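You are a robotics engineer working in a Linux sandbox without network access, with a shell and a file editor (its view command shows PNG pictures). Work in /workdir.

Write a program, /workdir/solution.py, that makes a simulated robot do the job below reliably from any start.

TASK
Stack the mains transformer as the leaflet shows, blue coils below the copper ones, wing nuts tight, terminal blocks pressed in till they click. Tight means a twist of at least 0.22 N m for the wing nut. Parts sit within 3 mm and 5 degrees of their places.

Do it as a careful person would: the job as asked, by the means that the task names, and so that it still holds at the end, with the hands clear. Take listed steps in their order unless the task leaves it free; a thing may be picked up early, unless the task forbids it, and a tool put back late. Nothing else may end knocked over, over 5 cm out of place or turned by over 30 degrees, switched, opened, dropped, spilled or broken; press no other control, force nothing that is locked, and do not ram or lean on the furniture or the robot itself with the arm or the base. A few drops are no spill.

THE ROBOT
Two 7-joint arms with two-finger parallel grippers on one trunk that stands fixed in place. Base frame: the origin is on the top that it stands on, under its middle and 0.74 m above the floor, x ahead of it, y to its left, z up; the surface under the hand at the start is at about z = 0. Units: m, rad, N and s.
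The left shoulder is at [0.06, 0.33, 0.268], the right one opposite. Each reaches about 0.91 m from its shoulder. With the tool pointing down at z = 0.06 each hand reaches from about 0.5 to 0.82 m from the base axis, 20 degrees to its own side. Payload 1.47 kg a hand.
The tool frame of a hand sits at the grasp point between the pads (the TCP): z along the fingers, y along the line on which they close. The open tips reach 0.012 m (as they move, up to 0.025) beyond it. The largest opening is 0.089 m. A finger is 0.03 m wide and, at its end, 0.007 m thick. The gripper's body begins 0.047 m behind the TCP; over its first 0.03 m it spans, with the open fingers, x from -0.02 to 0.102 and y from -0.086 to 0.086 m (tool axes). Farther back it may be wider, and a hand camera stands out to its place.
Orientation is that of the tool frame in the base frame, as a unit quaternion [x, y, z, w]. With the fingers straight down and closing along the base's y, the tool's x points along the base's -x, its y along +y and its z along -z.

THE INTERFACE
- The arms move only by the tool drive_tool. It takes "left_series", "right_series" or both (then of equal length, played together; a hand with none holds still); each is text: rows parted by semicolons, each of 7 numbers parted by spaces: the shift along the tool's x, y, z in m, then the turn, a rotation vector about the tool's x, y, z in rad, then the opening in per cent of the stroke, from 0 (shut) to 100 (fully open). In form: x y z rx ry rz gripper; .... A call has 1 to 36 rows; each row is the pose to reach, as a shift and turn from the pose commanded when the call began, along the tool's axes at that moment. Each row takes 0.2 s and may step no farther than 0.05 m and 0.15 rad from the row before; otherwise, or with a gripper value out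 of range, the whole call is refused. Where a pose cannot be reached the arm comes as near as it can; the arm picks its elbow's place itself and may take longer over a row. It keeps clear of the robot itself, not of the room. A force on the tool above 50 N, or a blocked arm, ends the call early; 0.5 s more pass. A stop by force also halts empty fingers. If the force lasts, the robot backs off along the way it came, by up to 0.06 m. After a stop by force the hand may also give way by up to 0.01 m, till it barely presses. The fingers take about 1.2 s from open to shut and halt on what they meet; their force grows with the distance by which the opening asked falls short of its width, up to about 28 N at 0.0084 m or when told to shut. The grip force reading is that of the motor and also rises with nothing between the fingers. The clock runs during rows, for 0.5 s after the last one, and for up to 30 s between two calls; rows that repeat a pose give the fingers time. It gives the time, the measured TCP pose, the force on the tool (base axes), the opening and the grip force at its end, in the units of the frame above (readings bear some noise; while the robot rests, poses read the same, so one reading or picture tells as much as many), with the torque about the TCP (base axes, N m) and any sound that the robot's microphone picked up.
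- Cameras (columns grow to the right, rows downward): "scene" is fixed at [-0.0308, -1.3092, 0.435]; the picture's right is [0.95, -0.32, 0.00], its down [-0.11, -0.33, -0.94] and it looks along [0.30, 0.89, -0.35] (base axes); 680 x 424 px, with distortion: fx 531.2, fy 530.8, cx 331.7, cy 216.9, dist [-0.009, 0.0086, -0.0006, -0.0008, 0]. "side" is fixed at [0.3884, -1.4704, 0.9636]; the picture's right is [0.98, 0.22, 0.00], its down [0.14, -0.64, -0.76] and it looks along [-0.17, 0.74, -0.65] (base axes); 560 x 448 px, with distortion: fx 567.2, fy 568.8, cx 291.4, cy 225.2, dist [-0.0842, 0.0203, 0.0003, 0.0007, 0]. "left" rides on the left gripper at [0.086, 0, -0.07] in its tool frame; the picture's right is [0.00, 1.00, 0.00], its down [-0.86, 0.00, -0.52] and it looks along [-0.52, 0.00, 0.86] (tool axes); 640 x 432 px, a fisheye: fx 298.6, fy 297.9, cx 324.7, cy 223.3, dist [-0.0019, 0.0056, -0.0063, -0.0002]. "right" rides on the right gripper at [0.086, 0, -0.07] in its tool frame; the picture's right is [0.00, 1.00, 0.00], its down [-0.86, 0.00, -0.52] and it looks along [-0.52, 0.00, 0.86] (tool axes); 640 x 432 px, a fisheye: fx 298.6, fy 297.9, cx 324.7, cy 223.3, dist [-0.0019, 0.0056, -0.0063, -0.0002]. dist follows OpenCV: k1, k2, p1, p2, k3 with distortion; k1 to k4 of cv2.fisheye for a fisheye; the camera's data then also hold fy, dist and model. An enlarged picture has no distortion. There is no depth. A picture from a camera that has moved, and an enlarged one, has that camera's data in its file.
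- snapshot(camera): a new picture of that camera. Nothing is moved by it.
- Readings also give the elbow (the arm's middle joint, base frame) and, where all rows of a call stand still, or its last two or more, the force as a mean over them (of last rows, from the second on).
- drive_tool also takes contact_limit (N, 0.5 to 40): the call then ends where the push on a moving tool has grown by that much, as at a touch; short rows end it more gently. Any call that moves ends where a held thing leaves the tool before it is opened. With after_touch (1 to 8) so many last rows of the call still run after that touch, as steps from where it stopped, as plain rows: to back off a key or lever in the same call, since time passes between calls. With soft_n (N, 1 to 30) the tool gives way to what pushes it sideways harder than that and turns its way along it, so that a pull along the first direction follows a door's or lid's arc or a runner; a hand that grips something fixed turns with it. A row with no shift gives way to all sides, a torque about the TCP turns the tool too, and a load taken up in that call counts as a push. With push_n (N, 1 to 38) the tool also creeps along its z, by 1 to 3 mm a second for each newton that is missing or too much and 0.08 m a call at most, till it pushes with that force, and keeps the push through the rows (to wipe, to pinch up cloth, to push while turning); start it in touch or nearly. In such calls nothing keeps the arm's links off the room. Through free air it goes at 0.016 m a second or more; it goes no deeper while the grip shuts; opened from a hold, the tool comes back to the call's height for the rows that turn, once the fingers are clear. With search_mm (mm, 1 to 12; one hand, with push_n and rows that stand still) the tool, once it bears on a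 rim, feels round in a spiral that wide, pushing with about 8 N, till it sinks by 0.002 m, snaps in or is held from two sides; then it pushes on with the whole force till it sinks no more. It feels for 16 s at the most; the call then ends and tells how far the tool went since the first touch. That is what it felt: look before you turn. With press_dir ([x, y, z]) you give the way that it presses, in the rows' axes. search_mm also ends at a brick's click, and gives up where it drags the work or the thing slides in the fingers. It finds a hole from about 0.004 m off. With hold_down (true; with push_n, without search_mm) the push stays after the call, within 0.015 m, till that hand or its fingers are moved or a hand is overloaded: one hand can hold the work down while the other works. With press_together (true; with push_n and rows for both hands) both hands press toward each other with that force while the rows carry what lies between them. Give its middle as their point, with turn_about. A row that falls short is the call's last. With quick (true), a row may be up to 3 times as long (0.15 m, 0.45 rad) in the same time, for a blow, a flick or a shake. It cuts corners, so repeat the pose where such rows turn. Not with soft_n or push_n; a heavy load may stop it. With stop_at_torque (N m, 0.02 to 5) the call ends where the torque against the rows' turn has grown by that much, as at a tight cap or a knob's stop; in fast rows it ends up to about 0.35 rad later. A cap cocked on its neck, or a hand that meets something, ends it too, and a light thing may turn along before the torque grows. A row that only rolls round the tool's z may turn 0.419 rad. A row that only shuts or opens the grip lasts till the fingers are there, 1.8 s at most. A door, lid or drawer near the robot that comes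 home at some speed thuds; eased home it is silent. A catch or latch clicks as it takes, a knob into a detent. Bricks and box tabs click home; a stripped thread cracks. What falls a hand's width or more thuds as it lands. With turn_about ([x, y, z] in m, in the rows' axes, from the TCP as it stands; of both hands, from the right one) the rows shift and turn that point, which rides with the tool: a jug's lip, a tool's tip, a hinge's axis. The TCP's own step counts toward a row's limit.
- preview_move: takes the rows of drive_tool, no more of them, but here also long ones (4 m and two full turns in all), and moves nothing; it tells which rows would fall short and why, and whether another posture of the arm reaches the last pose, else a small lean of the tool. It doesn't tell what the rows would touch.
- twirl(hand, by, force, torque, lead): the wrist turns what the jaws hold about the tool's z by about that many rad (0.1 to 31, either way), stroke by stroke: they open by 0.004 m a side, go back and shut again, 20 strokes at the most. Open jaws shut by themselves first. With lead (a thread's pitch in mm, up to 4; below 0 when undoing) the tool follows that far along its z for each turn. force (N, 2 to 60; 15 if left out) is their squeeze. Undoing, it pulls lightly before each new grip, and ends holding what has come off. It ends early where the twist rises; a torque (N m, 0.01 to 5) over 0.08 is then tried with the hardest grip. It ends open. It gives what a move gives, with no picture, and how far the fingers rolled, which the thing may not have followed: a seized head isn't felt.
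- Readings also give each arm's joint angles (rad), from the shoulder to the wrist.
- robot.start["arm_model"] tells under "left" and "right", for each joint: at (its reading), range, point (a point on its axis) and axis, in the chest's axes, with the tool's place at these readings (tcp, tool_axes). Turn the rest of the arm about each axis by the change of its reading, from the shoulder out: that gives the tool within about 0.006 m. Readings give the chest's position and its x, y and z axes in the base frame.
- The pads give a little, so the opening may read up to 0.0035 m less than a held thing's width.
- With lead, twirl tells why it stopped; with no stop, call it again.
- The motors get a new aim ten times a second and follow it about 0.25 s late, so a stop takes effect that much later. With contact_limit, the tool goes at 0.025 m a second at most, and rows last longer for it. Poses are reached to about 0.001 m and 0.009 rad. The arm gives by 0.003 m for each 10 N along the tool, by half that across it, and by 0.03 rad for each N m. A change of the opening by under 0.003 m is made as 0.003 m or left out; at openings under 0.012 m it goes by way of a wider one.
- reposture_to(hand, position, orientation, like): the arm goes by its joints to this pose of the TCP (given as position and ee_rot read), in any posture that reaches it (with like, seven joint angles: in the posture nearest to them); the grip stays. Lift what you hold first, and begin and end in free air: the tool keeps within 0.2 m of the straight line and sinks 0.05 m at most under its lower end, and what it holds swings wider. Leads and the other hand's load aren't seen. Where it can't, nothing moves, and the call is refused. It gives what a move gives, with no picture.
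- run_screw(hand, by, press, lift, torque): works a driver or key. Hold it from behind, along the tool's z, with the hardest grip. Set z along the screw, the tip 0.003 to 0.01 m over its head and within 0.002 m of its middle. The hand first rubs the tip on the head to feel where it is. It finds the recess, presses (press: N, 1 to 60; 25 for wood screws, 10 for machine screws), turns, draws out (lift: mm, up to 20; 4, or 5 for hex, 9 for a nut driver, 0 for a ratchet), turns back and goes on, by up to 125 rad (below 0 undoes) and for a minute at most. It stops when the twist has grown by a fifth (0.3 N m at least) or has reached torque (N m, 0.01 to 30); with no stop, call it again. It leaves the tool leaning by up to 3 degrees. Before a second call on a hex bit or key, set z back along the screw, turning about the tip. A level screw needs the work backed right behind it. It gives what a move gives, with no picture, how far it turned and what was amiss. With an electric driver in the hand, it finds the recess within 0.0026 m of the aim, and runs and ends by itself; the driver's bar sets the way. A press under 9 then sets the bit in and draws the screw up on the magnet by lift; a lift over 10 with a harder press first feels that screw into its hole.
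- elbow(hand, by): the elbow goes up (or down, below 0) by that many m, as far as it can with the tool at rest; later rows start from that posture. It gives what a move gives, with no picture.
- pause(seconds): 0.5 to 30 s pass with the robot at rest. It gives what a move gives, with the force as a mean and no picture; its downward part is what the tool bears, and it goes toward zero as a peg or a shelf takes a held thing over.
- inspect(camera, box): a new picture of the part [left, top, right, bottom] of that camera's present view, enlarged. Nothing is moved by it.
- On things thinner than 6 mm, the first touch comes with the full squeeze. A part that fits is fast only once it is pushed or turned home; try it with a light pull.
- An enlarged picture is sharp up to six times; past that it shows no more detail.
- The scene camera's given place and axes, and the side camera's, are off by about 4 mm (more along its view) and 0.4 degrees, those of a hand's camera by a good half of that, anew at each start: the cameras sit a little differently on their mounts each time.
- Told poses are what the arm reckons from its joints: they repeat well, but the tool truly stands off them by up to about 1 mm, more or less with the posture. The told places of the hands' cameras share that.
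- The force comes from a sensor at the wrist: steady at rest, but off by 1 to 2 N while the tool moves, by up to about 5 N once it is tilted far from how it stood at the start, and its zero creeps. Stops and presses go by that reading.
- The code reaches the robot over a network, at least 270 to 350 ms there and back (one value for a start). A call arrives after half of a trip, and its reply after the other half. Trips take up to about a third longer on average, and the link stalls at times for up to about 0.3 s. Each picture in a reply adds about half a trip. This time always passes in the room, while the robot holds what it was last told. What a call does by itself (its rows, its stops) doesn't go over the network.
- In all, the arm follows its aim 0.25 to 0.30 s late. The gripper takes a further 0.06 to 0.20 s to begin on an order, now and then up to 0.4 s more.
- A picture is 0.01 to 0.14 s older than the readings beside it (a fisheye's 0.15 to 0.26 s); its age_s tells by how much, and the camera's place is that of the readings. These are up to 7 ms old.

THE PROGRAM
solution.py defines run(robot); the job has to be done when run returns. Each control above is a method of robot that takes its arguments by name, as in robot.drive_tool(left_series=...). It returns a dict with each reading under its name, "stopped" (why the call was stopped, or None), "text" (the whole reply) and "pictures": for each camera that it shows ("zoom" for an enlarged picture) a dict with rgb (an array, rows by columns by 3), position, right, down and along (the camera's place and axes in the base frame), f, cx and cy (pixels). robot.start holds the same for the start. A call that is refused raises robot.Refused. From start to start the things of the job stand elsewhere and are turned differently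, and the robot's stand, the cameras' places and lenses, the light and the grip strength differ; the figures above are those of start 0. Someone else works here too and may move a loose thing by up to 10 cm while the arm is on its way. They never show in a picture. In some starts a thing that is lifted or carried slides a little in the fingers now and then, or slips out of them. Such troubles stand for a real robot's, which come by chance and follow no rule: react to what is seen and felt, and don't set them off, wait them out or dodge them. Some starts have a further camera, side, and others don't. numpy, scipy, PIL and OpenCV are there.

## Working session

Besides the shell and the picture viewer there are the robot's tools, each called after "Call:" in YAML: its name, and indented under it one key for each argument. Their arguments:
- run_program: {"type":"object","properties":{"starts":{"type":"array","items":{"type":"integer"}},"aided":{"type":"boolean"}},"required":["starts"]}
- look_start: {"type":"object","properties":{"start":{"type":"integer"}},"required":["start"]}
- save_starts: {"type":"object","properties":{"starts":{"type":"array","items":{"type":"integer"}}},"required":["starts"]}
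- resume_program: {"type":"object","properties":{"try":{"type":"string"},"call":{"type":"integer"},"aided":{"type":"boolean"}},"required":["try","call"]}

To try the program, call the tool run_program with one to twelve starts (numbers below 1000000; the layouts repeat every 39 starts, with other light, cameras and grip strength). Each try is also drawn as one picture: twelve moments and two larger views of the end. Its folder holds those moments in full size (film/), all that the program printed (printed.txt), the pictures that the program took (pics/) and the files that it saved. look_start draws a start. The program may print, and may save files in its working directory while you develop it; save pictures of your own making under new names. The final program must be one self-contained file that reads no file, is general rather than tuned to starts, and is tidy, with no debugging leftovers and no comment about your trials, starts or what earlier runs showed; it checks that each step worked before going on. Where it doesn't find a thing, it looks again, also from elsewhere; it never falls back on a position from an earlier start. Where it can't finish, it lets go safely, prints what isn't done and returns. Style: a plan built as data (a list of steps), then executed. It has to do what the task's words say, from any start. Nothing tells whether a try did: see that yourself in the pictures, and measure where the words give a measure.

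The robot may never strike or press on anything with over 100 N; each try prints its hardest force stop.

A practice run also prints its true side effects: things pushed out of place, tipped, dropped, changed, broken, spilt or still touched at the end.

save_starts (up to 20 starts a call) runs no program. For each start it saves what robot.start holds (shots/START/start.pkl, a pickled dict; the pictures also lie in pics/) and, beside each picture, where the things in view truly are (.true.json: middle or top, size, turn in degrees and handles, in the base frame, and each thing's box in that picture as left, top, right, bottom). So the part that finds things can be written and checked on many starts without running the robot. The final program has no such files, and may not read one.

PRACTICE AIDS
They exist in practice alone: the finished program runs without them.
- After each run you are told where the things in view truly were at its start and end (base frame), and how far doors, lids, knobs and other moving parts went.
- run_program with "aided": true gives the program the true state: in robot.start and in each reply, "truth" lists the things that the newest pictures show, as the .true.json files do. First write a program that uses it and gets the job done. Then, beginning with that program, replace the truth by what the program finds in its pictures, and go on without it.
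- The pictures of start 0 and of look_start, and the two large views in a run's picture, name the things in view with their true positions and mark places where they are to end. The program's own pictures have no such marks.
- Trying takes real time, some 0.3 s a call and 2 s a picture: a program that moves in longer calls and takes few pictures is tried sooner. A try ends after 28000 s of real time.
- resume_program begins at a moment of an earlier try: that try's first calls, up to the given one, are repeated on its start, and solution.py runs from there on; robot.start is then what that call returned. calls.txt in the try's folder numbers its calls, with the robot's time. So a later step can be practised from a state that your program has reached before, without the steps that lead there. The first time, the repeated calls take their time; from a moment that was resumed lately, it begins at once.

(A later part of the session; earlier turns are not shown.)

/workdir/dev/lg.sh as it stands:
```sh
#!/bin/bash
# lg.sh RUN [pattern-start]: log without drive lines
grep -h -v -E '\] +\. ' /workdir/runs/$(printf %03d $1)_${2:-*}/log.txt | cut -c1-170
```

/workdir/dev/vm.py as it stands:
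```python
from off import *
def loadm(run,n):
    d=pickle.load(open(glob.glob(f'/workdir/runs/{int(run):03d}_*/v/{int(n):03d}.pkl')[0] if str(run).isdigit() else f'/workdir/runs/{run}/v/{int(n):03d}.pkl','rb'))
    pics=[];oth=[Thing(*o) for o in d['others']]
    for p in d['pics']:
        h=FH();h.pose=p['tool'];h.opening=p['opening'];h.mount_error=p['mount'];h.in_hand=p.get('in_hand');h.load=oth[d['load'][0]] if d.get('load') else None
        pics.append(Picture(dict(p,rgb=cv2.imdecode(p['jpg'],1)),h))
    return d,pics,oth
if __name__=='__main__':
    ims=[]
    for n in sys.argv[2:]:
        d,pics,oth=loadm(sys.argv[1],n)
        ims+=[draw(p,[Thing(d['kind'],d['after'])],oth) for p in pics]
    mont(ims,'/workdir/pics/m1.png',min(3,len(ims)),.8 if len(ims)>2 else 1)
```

Call:
resume_program:
  try: "024_start1"
  call: 564

```text
start 1: the program ran to its end; ended at 1264 s after 32 calls; force stops 0; side effects: none; picture: runs/028_start1/film.png
truly, at the start (base frame, m): transformer core middle [0.382, -0.173, 0.075], turned -160.0 degrees; iron yoke middle [0.438, 0.223, 0.012], turned -134.0 degrees; clamp bar middle [0.215, -0.109, 0.016], turned -106.0 degrees; fibre spacer middle [0.371, 0.069, 0.02], turned -116.0 degrees; primary coil middle [0.208, 0.094, 0.014], turned 59.0 degrees; fibre spacer middle [0.333, -0.006, 0.02], turned -116.0 degrees; secondary coil middle [0.561, -0.399, 0.014], turned 38.0 degrees; stud sleeve middle [0.375, -0.37, 0.057], turned -92.0 degrees; steel washer middle [0.245, -0.365, 0.02], turned -92.0 degrees; fibre spacer middle [0.446, 0.032, 0.02], turned -116.0 degrees; primary coil middle [0.229, 0.246, 0.014], turned -28.0 degrees; fibre spacer middle [0.409, -0.043, 0.02], turned -116.0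 degrees; secondary coil middle [0.147, -0.559, 0.014], turned 138.0 degrees; stud sleeve middle [0.37, -0.49, 0.057], turned -92.0 degrees; steel washer middle [0.24, -0.485, 0.02], turned -92.0 degrees; wing nut middle [0.161, -0.481, 0.008], turned -95.0 degrees
truly, at the end (base frame, m): transformer core middle [0.381, -0.173, 0.075], turned -160.0 degrees; iron yoke middle [0.382, -0.173, 0.116], turned -160.0 degrees; clamp bar middle [0.382, -0.173, 0.132], turned 20.0 degrees; fibre spacer middle [0.346, -0.186, 0.071], turned -160.0 degrees; primary coil middle [0.417, -0.16, 0.054], turned 20.0 degrees; fibre spacer middle [0.346, -0.186, 0.037], turned 110.0 degrees; secondary coil middle [0.417, -0.16, 0.088], turned 110.0 degrees; stud sleeve middle [0.458, -0.146, 0.081], turned -50.0 degrees; steel washer middle [0.458, -0.146, 0.137], turned -57.0 degrees; fibre spacer middle [0.418, -0.16, 0.071], turned -160.0 degrees; primary coil middle [0.346, -0.186, 0.054], turned -70.0 degrees; fibre spacer middle [0.418, -0.16, 0.037], turned -160.0 degrees; secondary coil middle [0.345, -0.186, 0.088], turned -161.0 degrees; stud sleeve middle [0.306, -0.201, 0.081], turned -47.0 degrees; steel washer middle [0.305, -0.2, 0.137], turned -43.0 degrees; wing nut middle [0.439, -0.279, 0.008], turned -11.0 degrees
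resumed with ['arm_model', 'chest axes', 'chest position', 'clock', 'pictures', 'stopped', 'text'] []
the nut slipped from the fingers; looking for it
^^
    return umr_maximum(a, axis, None, out, keepdims, initial, where)
ValueError: zero-size array to reduction operation maximum which has no identity
```

```bash
cd /workdir; dev/lg.sh 28 | head -120
```

```text
[566 0 14s] LEG nut (162.0 -482.0 8.0 y-95.3 t0.0) right w39 (157.9 -481.6 29.5 h-5 l-30) -> (437.9 -279.3 29.5 h60 l-30) stop 12.9s
[569 1205 19s]   measure#1 nut True s0.90 (161.4 -481.8 8.0 y-95.1 t0.0) moved [-0.68  0.23  0.  ] 0.2deg
[569 1205 19s]   measure#2 nut False s0.39 (162.0 -482.0 8.0 y-95.3 t18.3) moved [0. 0. 0.] 0.0deg
[569 1205 19s]   measure#3 nut False s0.45 (162.0 -482.0 8.0 y-95.3 t18.3) moved [0. 0. 0.] 0.0deg
[574 1216 22s]  > put
[577 1221 24s]   measure#4 nut True s1.13 (440.9 -275.9 43.5 y-29.7 t0.3) moved [0.42 0.66 0.54] 0.5deg
[577 1221 24s]   LOAD nut held [-0.15  0.07 -0.2 ] [ 0.07 -0.07 -0.4 ]
[580 1224 26s]   measure#5 nut True s0.92 (440.1 -275.1 12.9 y-30.2 t0.1) moved [0.07 0.47 0.09] 0.4deg
[580 1224 26s]   LOAD nut held [ 0.07 -0.15  0.02] [ 0.04 -0.06 -0.32]
[585 1231 29s]   measure#6 nut False s0.37 (440.0 -275.7 8.0 y-30.0 t0.0) moved [0. 0. 0.] 0.0deg
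[585 1231 29s]   measure#7 nut True s0.89 (442.8 -277.0 8.0 y-29.8 t18.3) moved [ 2.77 -1.27  0.01] 0.2deg
[585 1231 29s]   measure#8 nut False s0.31 (440.0 -275.7 8.0 y-30.0 t18.3) moved [0. 0. 0.] 0.0deg
[585 1231 36s] LEG nut (442.8 -277.0 8.0 y-29.8 t18.3) right w38 (440.3 -281.3 25.2 h-120 l-0) -> (303.1 -183.3 161.1 h-82 l90) last 7.2s
[588 1247 41s]   measure#9 nut True s1.01 (443.0 -277.0 8.0 y-29.9 t18.3) moved [ 0.23 -0.    0.  ] 0.1deg
[588 1247 41s]   measure#10 nut False s0.41 (442.8 -277.0 8.0 y-29.8 t18.3) moved [0. 0. 0.] 0.0deg
[588 1247 41s]   measure#11 nut True s0.62 (442.8 -276.9 8.0 y-33.1 t0.0) moved [ 0.03  0.11 -0.  ] 3.3deg
[593 1258 44s] TROUBLE in take : the nut slipped from the fingers
[593 1258 44s]  > seek
[596 1264 49s] Traceback (most recent call last):
  File "solution.py", line 1851, in run
    try: _run(robot)
         ~~~~^^^^^^^
  File "solution.py", line 1747, in run
    worker.fit(step.kind, seat, step.finish)
    ~~~~~~~~~~^^^^^^^^^^^^^^^^^^^^^^^^^^^^^^
  File "solution.py", line 1792, in g
    try: r=f(*a,**k)
           ~^^^^^^^^
  File "solution.py", line 1677, in fit
    thing = min(known, key=lambda t: gap_between(t.pose, seat.place)) if known else self.seek(kind, near)
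                                                                                    ~~~~~~~~~^^^^^^^^^^^^
  File "solution.py", line 1792, in g
    try: r=f(*a,**k)
           ~^^^^^^^^
  File "solution.py", line 1449, in seek
    for thing in self.bench.find(kind, 1, self.survey(stations), area, ways):
                 ~~~~~~~~~~~~~~~^^^^^^^^^^^^^^^^^^^^^^^^^^^^^^^^^^^^^^^^^^^^
  File "solution.py", line 1792, in g
    try: r=f(*a,**k)
           ~^^^^^^^^
  File "solution.py", line 1019, in find
    found += [thing for way in ways for thing in self.candidates(kind, *way, picture, seen)]
                                                 ~~~~~~~~~~~~~~~^^^^^^^^^^^^^^^^^^^^^^^^^^^
  File "solution.py", line 1004, in candidates
    for pose in detect(kind, lying, floor, picture, area, self.things, 8):
                ~~~~~~^^^^^^^^^^^^^^^^^^^^^^^^^^^^^^^^^^^^^^^^^^^^^^^^^^^
  File "solution.py", line 672, in detect
    kernel = face_template(shape, lying, heading, cell)
  File "solution.py", line 649, in face_template
    half = math.ceil(np.linalg.norm(points[level, :2], axis=1).max() / cell) + 1
                     ~~~~~~~~~~~~~~~~~~~~~~~~~~~~~~~~~~~~~~~~~~~~~^^
    return umr_maximum(a, axis, None, out, keepdims, initial, where)
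ValueError: zero-size array to reduction operation maximum which has no identity

[596 1264 49s] END
```

```bash
cd /workdir; sed -n '/measure#11/,/> seek/p' runs/028*/log.txt | cut -c1-260; ls runs/028*/ runs/028*/film | head -40; cd dev; rm -f ../pics/m1.png;  python3 vm.py 28 7 9
```

```text
[588 1247 41s]   measure#11 nut True s0.62 (442.8 -276.9 8.0 y-33.1 t0.0) moved [ 0.03  0.11 -0.  ] 3.3deg
[589 1249 41s]    . drive r 2  (440.6 -281.4 70.1 h-120 l0) op 49.5 g0 F [0.3, 0.1, 0.9] Tz 0.0 q3 1.5 q7 1.4  
[590 1253 42s]    . drive r 15 {'contact_limit': 3} (441.1 -281.7 29.1 h-120 l0) op 49.5 g0 F [0.1, 0.1, 0.7] Tz 0.01 q3 1.7 q7 1.4  
[591 1255 43s]    . drive r 5 {'contact_limit': 2} (441.0 -281.3 25.4 h-120 l0) op 49.5 g0 F [0.3, 0.1, 0.9] Tz 0.0 q3 1.7 q7 1.4  
[592 1257 43s]    . drive r 2  (441.0 -281.5 25.5 h-120 l0) op 38.0 g23 F [0.3, 0.0, 1.1] Tz 0.0 q3 1.7 q7 1.4  
[593 1258 44s]    . drive r 2  (440.2 -281.9 65.2 h-120 l0) op 10.0 g1 F [0.7, 0.2, 0.7] Tz 0.0 q3 1.6 q7 1.4 stopped in row 2 (right): the held thing left the tool; the commanded pose is now the measured one 
[593 1258 44s] TROUBLE in take : the nut slipped from the fingers
[593 1258 44s]  > seek
runs/028_start1/:
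calls.txt
film
film.png
log.txt
pics
printed.txt
solution.py
v

runs/028_start1/film:
00_1186s.png
01_1186s.png
02_1186s.png
03_1249s.png
04_1249s.png
05_1249s.png
06_1249s.png
07_1249s.png
08_1249s.png
09_1264s.png
10_1264s.png
11_1264s.png
```

View /workdir/pics/m1.png

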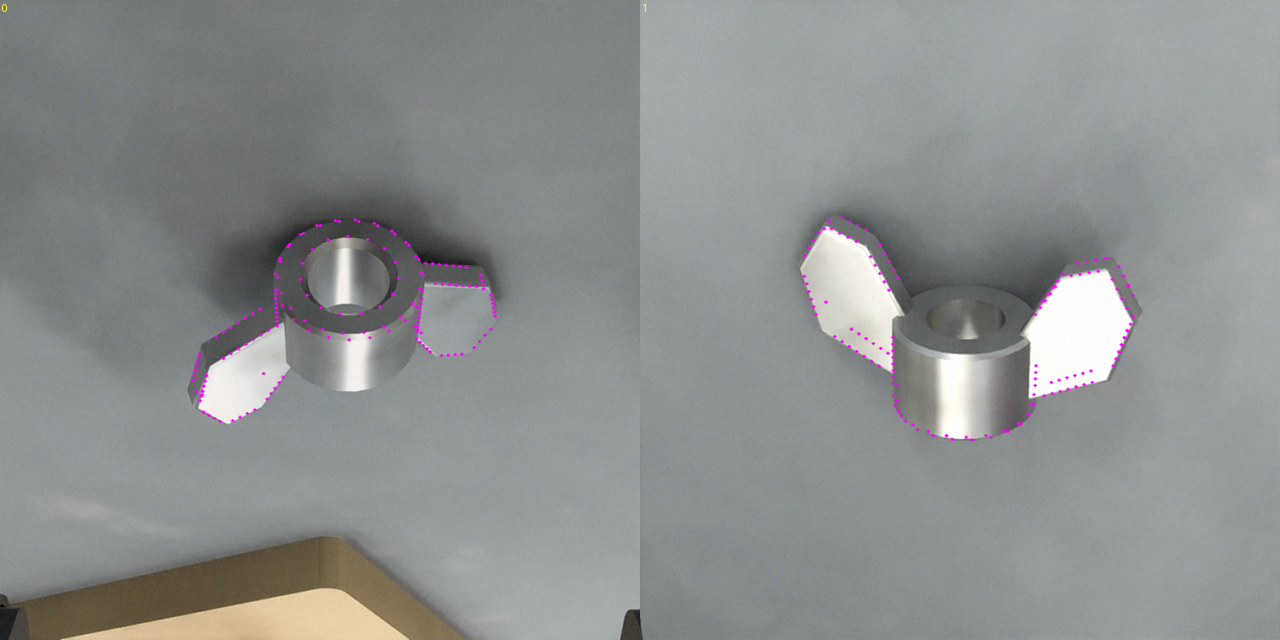

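```bash
cd /workdir && ls && wc -l src/*.py && cat build.py && cat dev/hooks.py && cat dev/sub.py dev/lg.sh
```

```text
all.py
build.py
dev
mont.py
pics
runs
shots
solution.py
src
start0
  107 src/a_geometry.py
  276 src/b_shapes.py
  303 src/c_vision.py
  255 src/d_arm.py
  125 src/e_bench.py
  240 src/f_planner.py
  402 src/g_worker.py
   43 src/h_plan.py
 1751 total
import glob,sys,base64,pickle
# build.py [hooks] [other dev files] [RUN:CALL]  -- RUN:CALL embeds runs/RUN/v/stateCALL.pkl for resume_program
src=''.join(open(f).read() for f in sorted(glob.glob('/workdir/src/*.py')))
for extra in sys.argv[1:]:
    if ':' in extra:
        run,call=extra.split(':')[:2]; f=glob.glob(f'/workdir/runs/{run}*/v/state{int(call):04d}.pkl')[0]; raw=open(f,'rb').read()
        step=sum(bool(t[2]) for t in pickle.loads(raw)['things']) if extra.count(':')==1 else int(extra.split(':')[2])
        src+=f'\n_RESUME=({base64.b64encode(raw)!r},{step},{int(call)})\n'; print('resume',f,'at step',step)
    else: src+='\n\n'+open(f'/workdir/dev/{extra}.py').read()
compile(src,'solution.py','exec');open('/workdir/solution.py','w').write(src);print(len(src.splitlines()),'lines')
# ---- dev hooks
import time as _time, pickle as _pickle, traceback as _tb, os as _os
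_LOG=open('log.txt','w'); _T0=_time.time(); _ST={'calls':0,'clock':0,'n':0,'truth':None}
np.set_printoptions(suppress=True,precision=2,linewidth=200)
_os.makedirs('v',exist_ok=True)
def log(*a):
    _LOG.write('[%d %.0f %.0fs] '%(_ST['calls'],_ST['clock'],_time.time()-_T0)+' '.join(str(x) for x in a)+'\n');_LOG.flush()
def _d(T):
    return '(%.1f %.1f %.1f y%.1f t%.1f)'%(*(T[:3,3]*1e3),math.degrees(math.atan2(T[1,0],T[0,0])),math.degrees(math.acos(min(1,np.abs(T[2,:3]).max()))))
def _tool(T):
    return '(%.1f %.1f %.1f h%.0f l%.0f)'%(*(T[:3,3]*1e3),math.degrees(math.atan2(T[0,1],-T[1,1])),math.degrees(lean_of(T)))
class _Robot:
    def __init__(s,r): s._r=r; s.start=r.start; s.Refused=r.Refused
    def __getattr__(s,n):
        f=getattr(s._r,n)
        def g(**k):
            _ST['calls']+=1
            try: r=f(**k)
            except s._r.Refused as e:
                log('REFUSED',n,e);raise
            _ST['clock']=r.get('clock',_ST['clock'])
            if 'truth' in r and r['truth']: _ST['truth']=r['truth']
            if n=='preview_move':
                if 'fall short' in r['text']: log('  preview:',r['text'][:260].replace('\n',' '))
            elif n not in('inspect','snapshot'):
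                h=k.get('hand') or ('left' if 'left_series' in k else 'right')
                T=make_pose(Rotation.from_quat(r[h+'_ee_rot']).as_matrix(),r[h+'_position'])
                opt={a:b for a,b in k.items() if 'series' not in a and a not in('like','orientation','position')}
                rows=k[h+'_series'].count(';')+1 if h+'_series' in k else ''
                ex={a:b for a,b in r.items() if a not in s.start and 'joints allow' not in a and a!='truth' and 'mean force' not in a and not a.startswith('stopped')}
                log('   .',n[:5],h[0],rows,opt or '',_tool(T),'op %.1f'%(r[h+'_opening']*1e3),'g%.0f'%r[h+'_gripper_force'],'F',r[h+'_ft_force'],'Tz',r[h+'_wrist_torque'][2],'q3 %.1f q7 %.1f'%(r[h+'_joint angles'][2],r[h+'_joint angles'][6]),(r['stopped'] or '').replace('the force on the tool changed by as much as was asked; the commanded pose now lies on the row','contact').replace(' hand)',')')[:110],ex or '')
            return r
        return g
def _wrap(cls,name,before=None,after=None):
    f=getattr(cls,name,None)
    if f is None: return
    def g(*a,**k):
        c=before(*a,**k) if before else None
        try: r=f(*a,**k)
        except Trouble as e:
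            if not hasattr(e,'seen'): e.seen=1; log('TROUBLE in',name,':',e)
            raise
        if after: after(r,c,*a,**k)
        return r
    setattr(cls,name,g)
def _draw(pic,thing,pose,others):
    im=(255*(pic.image/255)**.8).astype(np.uint8).copy()
    e=pic.visible_edges(thing.shape,pose,others)
    for u in pic.project(to_world(pose,e[:,:3])): cv2.circle(im,(int(u[0]*16),int(u[1]*16)),20,(255,0,255),-1,cv2.LINE_AA,4)
    return im
def _keep(pic):
    ok,jpg=cv2.imencode('.jpg',pic.data['rgb'],[1,95])
    return dict({k:v for k,v in pic.data.items() if k!='rgb'},jpg=jpg,tool=pic.tool,opening=pic.opening,mount=pic.hand.mount_error,in_hand=pic.hand.in_hand)
def _measured(r,c,w,thing,pictures,*a,**k):
    _ST['n']+=1;n=_ST['n'];others=w.bench.besides(thing)
    D=thing.pose[:3,3]-c[:3,3]
    log('  measure#%d'%n,thing.kind,r,'s%.2f'%thing.score,_d(thing.pose),'moved',D*1e3,'%.1fdeg'%math.degrees(angle_between(c,thing.pose)))
    _pickle.dump(dict(kind=thing.kind,before=c,after=thing.pose,args=a,kw=k,pics=[_keep(p) for p in pictures],others=[(t.kind,t.pose) for t in others],load=[i for i,t in enumerate(others) if t is pictures[0].hand.load]),open('v/%03d.pkl'%n,'wb'))
_wrap(Worker,'measure',lambda w,t,*a,**k:t.pose,_measured)
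_wrap(Worker,'measure_load',lambda w,h:h.gripped,lambda r,c,w,h:log('  LOAD',h.load.kind,'held' if h.gripped is c else 'SLID',(h.in_hand-c)[:3,3]*1e3,np.degrees(to_twist(h.in_hand@inverse(c))[3:])))
_wrap(Planner,'first_leg',lambda *a:_time.time(),lambda r,c,p,t,s:log('LEG',t.kind,_d(t.pose),r.hand.name,'w%.0f'%(r.grip.width*1e3),_tool(t.pose@r.grip.tool),'->',_tool(r.seat.place@r.grip.tool),'last' if r.last else 'stop','%.1fs'%(_time.time()-c)))
_wrap(Worker,'calibrate',lambda w,h:h.calibrated,lambda r,c,w,h:c or log('CALIBRATED',h.name,h.calibrated,to_twist(h.mount_error)*1e3))
_wrap(Bench,'find',None,lambda r,c,b,kind,*a,**k:log('FIND',kind,['%s %.2f'%(_d(t.pose),t.score) for t in r]))
for _n in('take','put','travel','swing','align','fit','straighten','seek','plug','screw','let_go','deliver','measure_holder','withdraw'):
    _wrap(Worker,_n,lambda *a,_n=_n,**k:log(' >',_n) if _n in('put','straighten','seek','plug','screw','withdraw') else None)
_W={}
_wrap(Worker,'__init__',None,lambda r,c,w,*a:_W.update(w=w))
def _save_state(*a,**k):
    w=_W['w'];b=w.bench
    _pickle.dump(dict(things=[(t.kind,t.pose,(b.fitted[t].pose,b.fitted[t].holder.kind) if t in b.fitted else False,{k:v for k,v in vars(t).items() if k not in('kind','pose')}) for t in b.things],area=b.area,room=b.room.pose,mount={n:(h.mount_error,h.calibrated) for n,h in w.hands.items()},parked=[h.name for h in w.parked],start={k:v for k,v in w.robot.start.items() if k in('arm_model','chest axes','chest position')},hands={n:(h.aim,h.asked) for n,h in w.hands.items()}),open('v/state%04d.pkl'%_ST['calls'],'wb'))
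_wrap(Planner,'first_leg',_save_state)
def _restore(w,blob):
    import base64
    st=_pickle.loads(base64.b64decode(blob));b=w.bench;b.things=[]
    for k,p,f,x in st['things']:
        t=Thing(k,p);vars(t).update(x);b.things.append(t)
        if f:b.fitted[t]=f
    for t,f in b.fitted.items(): b.fitted[t]=Seat(shift(z=t.level),b.things[1]) if f is True else Seat(f[0],b.of_kind(f[1])[0])
    b.core=b.of_kind('core')[0];b.area=st['area'];b.room.pose=st['room']
    for n,(m,c) in st['mount'].items(): w.hands[n].mount_error,w.hands[n].calibrated=m,c
    w.parked={w.hands[n] for n in st['parked']}
    for n,(a,o) in st.get('hands',{}).items(): w.hands[n].aim,w.hands[n].asked=a,o
_run=run
_RESUME=None
def run(robot):
    robot=_Robot(robot)
    if _RESUME:
        import base64
        blob,step,call=_RESUME; st=_pickle.loads(base64.b64decode(blob)); _ST['calls']=call
        print('resumed with',sorted(k for k in robot.start if 'left' not in k and 'right' not in k),list(robot.start['pictures']))
        robot.start=dict(robot.start); 
        for k,v in st.get('start',{}).items(): robot.start.setdefault(k,v)
        robot.start['pictures']=dict(robot.start.get('pictures') or {})
        for n in('left','right'):
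            if n not in robot.start['pictures']: robot.start['pictures'][n]=robot.snapshot(camera=n)['pictures'][n]
        Worker.find_everything=lambda w:_restore(w,blob)
        PLAN[:]=PLAN[step:]
    try: _run(robot)
    except Exception:
        log(_tb.format_exc());print(_tb.format_exc()[-300:])
    _save_state();log('END')
def sub(f,a,b,n=1):
    f=f if '/' in f else __import__('glob').glob(f'/workdir/src/{f}*.py')[0]
    s=open(f).read(); assert a in s,(f,a); open(f,'w').write(s.replace(a,b,n))
def cut(f,a,z,b):
    "replace from the start of a up to (not including) z"
    f=f if '/' in f else __import__('glob').glob(f'/workdir/src/{f}*.py')[0]
    s=open(f).read(); i=s.index(a); j=s.index(z,i+1) if z else len(s); open(f,'w').write(s[:i]+b+s[j:])
#!/bin/bash
# lg.sh RUN [pattern-start]: log without drive lines
grep -h -v -E '\] +\. ' /workdir/runs/$(printf %03d $1)_${2:-*}/log.txt | cut -c1-170
```

```bash
cd /workdir && cat src/a_geometry.py src/b_shapes.py
```

```text
"""Stacks the mains transformer as its leaflet shows.

The hand cameras survey the bench and every thing is found by fitting a wire model to the
pictures. PLAN lists the leaflet's steps. Each part is looked at again just before it is taken,
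measured in the fingers above its seat, lowered under force control and checked in its place.
A part that lies on its side, or that no hand can take straight to its seat, is first set down
on a free spot. Lengths are in metres; part drawings are written in millimetres.
"""
import contextlib
import functools
import itertools
import math
from dataclasses import dataclass, field, replace

import cv2
import numpy as np
from scipy.spatial.transform import Rotation

MM = 0.001
X, Y, Z = 0, 1, 2
QUARTER = math.pi / 2


class Trouble(Exception):
    """A step did not work out."""


class Replan(Trouble):
    """The part is not where the plan had it; nothing has gone wrong yet."""


class Lost(Trouble):
    """The part has left the fingers, or is not where it was."""


class GiveUp(Trouble):
    """There is nothing left to try."""


# ---------------------------------------------------------------- poses (4 x 4 matrices)

def shift(x=0.0, y=0.0, z=0.0):
    pose = np.eye(4)
    pose[:3, 3] = x, y, z
    return pose


def turn(axis, angle):
    pose = np.eye(4)
    i, j = (axis + 1) % 3, (axis + 2) % 3
    pose[i, i] = pose[j, j] = math.cos(angle)
    pose[j, i] = math.sin(angle)
    pose[i, j] = -pose[j, i]
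    return pose


def make_pose(rotation, position):
    pose = shift(*position)
    pose[:3, :3] = rotation
    return pose


def inverse(pose):
    return make_pose(pose[:3, :3].T, -pose[:3, :3].T @ pose[:3, 3])


def to_world(pose, points):
    return points @ pose[:3, :3].T + pose[:3, 3]


def to_local(pose, points):
    return (points - pose[:3, 3]) @ pose[:3, :3]


def from_twist(twist):
    return make_pose(Rotation.from_rotvec(twist[3:]).as_matrix(), twist[:3])


def to_twist(pose):
    return np.concatenate([pose[:3, 3], Rotation.from_matrix(pose[:3, :3]).as_rotvec()])


def raised(pose, height):
    return shift(z=height) @ pose


def angle_between(a, b):
    return math.acos(np.clip((np.sum(a[:3, :3] * b[:3, :3]) - 1) / 2, -1, 1))


def gap_between(a, b):
    return float(np.hypot(*(a[:2, 3] - b[:2, 3])))


def unit(vectors):
    return vectors / np.maximum(np.linalg.norm(vectors, axis=-1, keepdims=True), 1e-12)


def wrapped(angle):
    return (angle + math.pi) % (2 * math.pi) - math.pi


def tool_pose(position, heading, lean=0.0):
    """Fingers down with the camera toward heading; a lean above 0 raises the camera's side."""
    return shift(*position) @ turn(Z, heading) @ turn(X, math.pi) @ turn(Y, lean)


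# ---------------------------------------------------------------- drawings of the things

def line(start, end, pitch):
    """Edge samples (point, direction) that keep off the corners."""
    start, end = np.array(start, float), np.array(end, float)
    length = np.linalg.norm(end - start)
    inset = min(0.2, 3.5 / length)
    steps = np.linspace(inset, 1 - inset, max(2, round(length / pitch)))[:, None]
    return np.hstack([(start + steps * (end - start)) * MM, 0 * steps + (end - start) / length])


def chain(corners, pitch):
    return np.vstack([line(a, b, pitch) for a, b in zip(corners, corners[1:])])


def oblong(x, y, z, length, width, pitch):
    signs = ((1, 1), (-1, 1), (-1, -1), (1, -1), (1, 1))
    return chain([(x + i * length / 2, y + j * width / 2, z) for i, j in signs], pitch)


def uprights(x, low, high, length, width, pitch):
    corners = [(x + i * length / 2, j * width / 2) for i in (1, -1) for j in (1, -1)]
    return np.vstack([line((*corner, low), (*corner, high), pitch) for corner in corners])


def cuboid(length, width, height, pitch):
    return np.vstack([oblong(0, 0, height / 2, length, width, pitch),
                      oblong(0, 0, -height / 2, length, width, pitch),
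                      uprights(0, -height / 2, height / 2, length, width, pitch)])


def circle(x, y, z, radius, count, axis=Z):
    angles = np.linspace(0, 2 * math.pi, count, endpoint=False)
    spokes = np.roll(np.stack([0 * angles, np.cos(angles), np.sin(angles)], 1), axis, 1)
    return np.hstack([((x, y, z) + radius * spokes) * MM, np.cross(np.eye(3)[axis], spokes)])


def box(x, y, z, length, width, height):
    """A solid: middle, half sizes, and whether it is a cylinder about z."""
    return (*(MM * np.array([x, y, z, length / 2, width / 2, height / 2])), 0)


def drum(x, y, z, diameter, height):
    return (*box(x, y, z, diameter, diameter, height)[:6], 1)


def square_ring(height):
    return ([box(s * 18.82, 0, 0, 12.35, 50, height) for s in (1, -1)]
            + [box(0, s * 18.82, 0, 50, 12.35, height) for s in (1, -1)])


def symmetries(count, flips=False, axis=Z):
    turns = [turn(axis, 2 * math.pi * k / count) for k in range(count)]
    return turns + ([t @ turn((axis + 1) % 3, math.pi) for t in turns] if flips else [])


@dataclass
class Rest:
    """A way in which a thing lies on a level top, and the face that it then shows from above."""
    pose: np.ndarray
    level: float
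    period: float
    face: list
    stands: bool


def rest(height, level, period, face, tip=np.eye(4), stands=True):
    return Rest(raised(tip, height * MM), level * MM, period, np.array(face, float) * MM, stands)


@dataclass
class Shape:
    solids: list
    edges: list = field(default_factory=list)
    colour: str = "grey"
    rests: list = field(default_factory=list)
    rods: list = field(default_factory=list)        # cylinders about z: x, y, low, high, radius
    alike: list = field(default_factory=list)       # turns after which it is the same
    spins: bool = False                             # whether it fits its seat at any heading
    grips: list = field(default_factory=list)       # closing axis, width, points for the pads to cover
    dip: float = 0.0                                # how far the tips may reach below its underside
    holder: str = ""                                # what it lies on when it is laid out
    crisp: float = 0.85                             # how much of its outline shows in a good picture

    def __post_init__(self):
        self.solids = np.array(self.solids)
        self.edges = np.vstack([np.zeros((0, 6)), *self.edges])
        self.radius = float(np.max(np.linalg.norm(abs(self.solids[:, :3]) + self.solids[:, 3:6], axis=1)))

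    def outline(self, eye):
        """The edge samples, with the sides of the cylinders as seen from eye."""
        samples = [self.edges]
        for x, y, low, high, radius in self.rods:
            away = np.array([x, y]) - eye[:2] / MM
            sine = min(radius / max(np.linalg.norm(away), 1e-6), 0.9)
            ahead = unit(away)
            across = np.array([-ahead[1], ahead[0]]) * math.sqrt(1 - sine * sine)
            for side in (across, -across):
                foot = (x, y) + radius * (side - sine * ahead)
                samples.append(line((*foot, low), (*foot, high), max(1.2, (high - low) / 14)))
        return np.vstack(samples)


def grip(axis, width, spread, height=0.0):
    """A pair of faces to pinch; the pads should cover the box of half sizes spread at that height."""
    patch = np.array(list(itertools.product(np.linspace(-1, 1, 5), repeat=3))) * spread + (0, 0, height)
    return np.array(axis, float), width * MM, np.unique(patch, axis=0) * MM


def round_grips(width, length, height):
    axis, width, patch = grip((1, 0, 0), width, (0, width / 8, length / 2), height)
    return [(to_world(same, axis), width, to_world(same, patch)) for same in symmetries(24)[:12]]


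def square_grips(height):
    return [grip((1, 0, 0), 50, (0, 12, height / 2)), grip((0, 1, 0), 50, (12, 0, height / 2))]


def wing_tips(roll):
    """A pinch on a nut's wing tips, with the closing axis at an angle to the wings."""
    tips = np.array(list(itertools.product((19, -19), (-1.5, 0, 1.5), (3.5, 5, 6.5)))) * MM
    return turn(Z, roll)[:3, X], 38.8 * MM * math.cos(roll) + 2.6 * MM * abs(math.sin(roll)), tips


def spots(*pairs):
    """The given points of a face with their mirror images."""
    return [(i * x, j * y) for x, y in pairs for i in (1, -1) for j in (1, -1)]


PLATE_TOP, LEG_TOP, COLLAR_TOP, STUD_TOP, BAR_TOP = 34.0, 103.0, 33.0, 150.0, 135.0
LEG, STUD, SOCKET = 38.0, 81.0, 21.0
BOARD_TOP = 10 * MM
ON_SIDE = turn(X, QUARTER)
RING_FACE = spots((19, 19), (19, 6), (6, 19))
WING = [(8.0, -7.65), (16.9, -2.85), (18.95, 5.0), (16.0, 10.3), (11.2, 8.55), (7.7, 2.2)]
WING_DOWN = math.radians(18.3)      # a nut on its side rolls this far, onto a wing
LEAFLET_SLOPE = turn(Y, -math.radians(62))


def coil(colour):
    edges = [oblong(0, 0, z, side, side, 3) for z in (14, -14) for side in (50, 25.3)]
    edges += [oblong(0, 0, z, 50, 50, 6) for z in (12, -12)]
    return Shape(square_ring(28), edges, colour, [rest(14, 28, QUARTER, RING_FACE)],
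                 alike=symmetries(4, True), grips=square_grips(20))


SHAPES = {
    "core": Shape(
        [box(0, 0, 3.5, 194, 84, 7), box(0, 0, 20, 124, 30, 26), box(0, 0, 33, 132, 54, 2)]
        + [solid for s in (1, -1) for solid in (box(s * LEG, 0, 68.5, 24, 24, 69), drum(s * STUD, 0, 20, 18, 26),
                                               drum(s * STUD, 0, 91.5, 8, 117))],
        [oblong(0, 0, 6.7, 194, 84, 7), oblong(0, 0, PLATE_TOP, 131.6, 53.6, 4)]
        + [edge for s in (1, -1) for edge in (oblong(s * LEG, 0, LEG_TOP, 23.4, 23.4, 2.5),
                                              uprights(s * LEG, 36, 101, 23.7, 23.7, 8),
                                              oblong(s * LEG, 0, PLATE_TOP, 24, 24, 5),
                                              circle(s * STUD, 0, 32.6, 8.7, 14),
                                              circle(s * STUD, 0, STUD_TOP, 3, 16))],
        "brown", [rest(0, PLATE_TOP, math.pi, spots((5, 5), (5, 20), (16, 12), (30, 21), (58, 21)))],
        rods=[(s * STUD, 0, low, high, 3.9) for s in (1, -1) for low, high in ((40, 128), (130, 149))],
        alike=symmetries(2)),
    "leaflet": Shape([box(152, 0, -50, 304, 420, 100)], [oblong(152, 0, 0, 304, 420, 8)],
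                     rests=[rest(1, 0, 2 * math.pi, [], LEAFLET_SLOPE)]),
    "board": Shape(
        [box(0, 0, 5, 180, 190, 10)] + [box(s * 60, -65, 14, 17, 41, 8) for s in (1, -1)],
        [oblong(0, 0, 10, 180, 190, 7)] + [oblong(0, s * 35, 10, 20, 6, 2) for s in (1, -1)],
        "wood", [rest(0, 10, math.pi, spots((20, 10), (70, 10), (20, 80), (80, 85)))], alike=symmetries(1)),
    "pedestal": Shape([box(0, 0, 4, 70, 70, 8), box(0, 0, 8.5, 38, 38, 17)]),
    "blocks": Shape([box(s * 55, 0, 6, 12, 48, 12) for s in (1, -1)]),
    "robot": Shape([drum(60, s * 330, 150, 130, 300) for s in (1, -1)]
                   + [box(0, 0, 50, 170, 90, 100), drum(0, 0, 400, 60, 800)]),
    "parked arm": Shape([drum(0, 0, 400, 230, 520)]),
    "room": Shape([box(300, 0, -50, 3000, 3000, 100), box(1300, 0, 500, 1000, 3000, 1000)]
                  + [box(x, s * 1080, z / 2, length, 1000, z) for s in (1, -1)
                     for x, length, z in ((300, 1000, 70), (720, 400, 280))]),
    "spacer": Shape(
        square_ring(6), [oblong(0, 0, z, side, side, 3) for z in (3, -3) for side in (50, 25.3)],
        "red", [rest(3, 6, QUARTER, RING_FACE)], alike=symmetries(4, True), grips=square_grips(6),
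        dip=1.5 * MM, holder="pedestal"),
    "blue coil": coil("blue"),
    "copper coil": coil("pale"),
    "yoke": Shape(
        [box(0, 0, 0, 100, 24, 24)], [cuboid(99.7, 23.7, 23.7, 3)],
        "grey", [rest(12, 24, math.pi, spots((10, 6), (25, 6), (42, 6)))], alike=symmetries(4, True, X),
        grips=[grip((0, 1, 0), 24, (12, 0, 7)), grip((0, 0, 1), 24, (12, 7, 0))]),
    "bar": Shape(
        [box(0, 0, 0, 194, 30, 8)],
        [oblong(0, 0, z, 194, 30, 4) for z in (4, -4)]
        + [circle(s * x, 0, z, radius, count) for s in (1, -1) for z in (4, -4)
           for x, radius, count in ((STUD, 4.5, 20), (SOCKET - 7, 2.05, 10), (SOCKET + 7, 2.05, 10))],
        "grey", [rest(4, 8, math.pi, spots((5, 8), (45, 8), (70, 8)))], alike=symmetries(2, True),
        grips=[grip((0, 1, 0), 30, (12, 0, 4))], dip=2 * MM, holder="blocks"),
    "sleeve": Shape(
        [drum(0, 0, 0, 15, 94)], [circle(0, 0, z, radius, 20) for z in (47, -47) for radius in (7.45, 4.8)],
        "grey", [rest(47, 94, 0, spots((4.3, 4.3)))], rods=[(0, 0, -47, 47, 7.5)],
        alike=symmetries(24, True), grips=round_grips(15, 14, 39) + round_grips(15, 14, -39), crisp=0.75),
    "washer": Shape(
        [drum(0, 0, 0, 24, 3)], [circle(0, 0, z, radius, count) for z in (1.5, -1.5)
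                                 for radius, count in ((11.6, 32), (4.6, 20))],
        "grey", [rest(1.5, 3, 0, spots((6, 6)))], alike=symmetries(24, True),
        grips=round_grips(24, 3, 0), dip=3 * MM),
    "nut": Shape(
        [drum(0, 0, -4.6, 16, 11.8)] + [solid for s in (1, -1) for solid in (
            box(s * 12.3, 0, -0.3, 8.6, 3.2, 5), box(s * 14.3, 0, 4.5, 7.6, 3.2, 8))],
        [chain([(s * x, y, z) for x, z in WING], 1.4) for s in (1, -1) for y in (1.5, -1.5)]
        + [circle(0, 0, z, radius, round(2.8 * radius))
           for z, radius in ((-10.5, 7.7), (-10.5, 5.3), (-9.85, 8.05), (0.8, 7.4), (0.8, 4.3))],
        "grey", [rest(8, 9.6, 2 * math.pi, [(s * 14, -y) for s in (1, -1) for y in (0, 5)], ON_SIDE @ turn(Z, roll))
                 for roll in (0, WING_DOWN, -WING_DOWN)]
        + [rest(10.5, 11.8, math.pi, spots((4, 4)))],
        rods=[(0, 0, -9.85, 0.3, 8.05)], alike=symmetries(2), spins=True, dip=5 * MM, crisp=0.7,
        grips=[wing_tips(roll) for roll in (0, WING_DOWN, -WING_DOWN)]),
    "terminal": Shape(
        [box(0, 0, 0, 28, 18, 16)] + [drum(s * 7, 0, -11.5, 3.8, 7) for s in (1, -1)],
        [cuboid(27.7, 17.8, 16.1, 1.8)] + [circle(s * 7, 0, 9.2, 3.05, 12) for s in (1, -1)]
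        + [circle(s * 7, 9.15, -0.5, 2.15, 12, Y) for s in (1, -1)],
        "green", [rest(9, 18, 2 * math.pi, spots((2, 5), (11, 5)), ON_SIDE),
                  rest(8, 16, 2 * math.pi, spots((2, 6), (12, 6)), stands=False)],
        rods=[(s * 7, 0, -14, -8, 1.9) for s in (1, -1)], alike=symmetries(1),
        grips=[grip((1, 0, 0), 28, (0, 7, 5), 1.5), grip((0, 1, 0), 18, (12, 0, 4), 1.5)], dip=2.5 * MM, crisp=0.75),
}


@dataclass(eq=False)
class Thing:
    kind: str
    pose: np.ndarray
    score: float = 0.0      # how well the pictures bore it out
    sunk: float = 0.0       # how far it has to be lifted to come free

    @property
    def shape(self):
        return SHAPES[self.kind]


def distance_to(solids, points):
    """Signed distance of points to the nearest of the solids, all in the solids' frame."""
    offset = abs(points[..., None, :] - solids[:, :3])
    over = offset - solids[:, 3:6]
    is_round = solids[:, 6] > 0
    over[..., 0] = np.where(is_round, np.hypot(offset[..., 0], offset[..., 1]) - solids[:, 3], over[..., 0])
    over[..., 1] = np.where(is_round, -1.0, over[..., 1])
    return (np.linalg.norm(np.maximum(over, 0), axis=-1) + np.minimum(over.max(-1), 0)).min(-1)


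def hidden_by(solids, eye, points, skin):
    """Whether the sight line from eye to each point passes a solid thinned by skin."""
    origin = eye - solids[:, :3]
    ray = (points - eye)[:, None, :] + 1e-12
    half = np.maximum(solids[:, 3:6] - skin, 1e-5)
    one, other = (-half - origin) / ray, (half - origin) / ray
    enter, leave = np.minimum(one, other).max(-1), np.maximum(one, other).min(-1)
    a = (ray[..., :2] ** 2).sum(-1)
    b = (ray[..., :2] * origin[:, :2]).sum(-1)
    root = b * b - a * ((origin[:, :2] ** 2).sum(-1) - half[:, 0] ** 2)
    chord = np.sqrt(np.maximum(root, 0))
    is_round = solids[:, 6] > 0
    enter = np.where(is_round, np.maximum(enter, (-b - chord) / a), enter)
    leave = np.where(is_round, np.minimum(leave, (-b + chord) / a), leave)
    return (np.maximum(enter, 0) < np.minimum(leave, 1)).any(1)


def tip_reach(opening):
    """How far the finger tips stand beyond the TCP; the linkage swings them out as they close."""
    return math.sqrt(0.055 ** 2 - (opening / 2 - 0.0089) ** 2) - 0.0297


def hand_solids(opening):
    """Fingers and body in the tool frame, as far as they hide things from the hand's camera."""
    y, z = opening / 2 / MM, tip_reach(opening) / MM + 4
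    solids = [box(0, 0, -95, 42, 108, 110)]
    for s in (1, -1):
        solids += [box(0, s * (y + 3.5), z - 23.5, 32, 7, 47), box(0, s * (y + 7), z - 36, 22, 14, 38),
                   box(0, s * (y + 14), z - 70, 30, 44, 56)]
    return np.array(solids)
```

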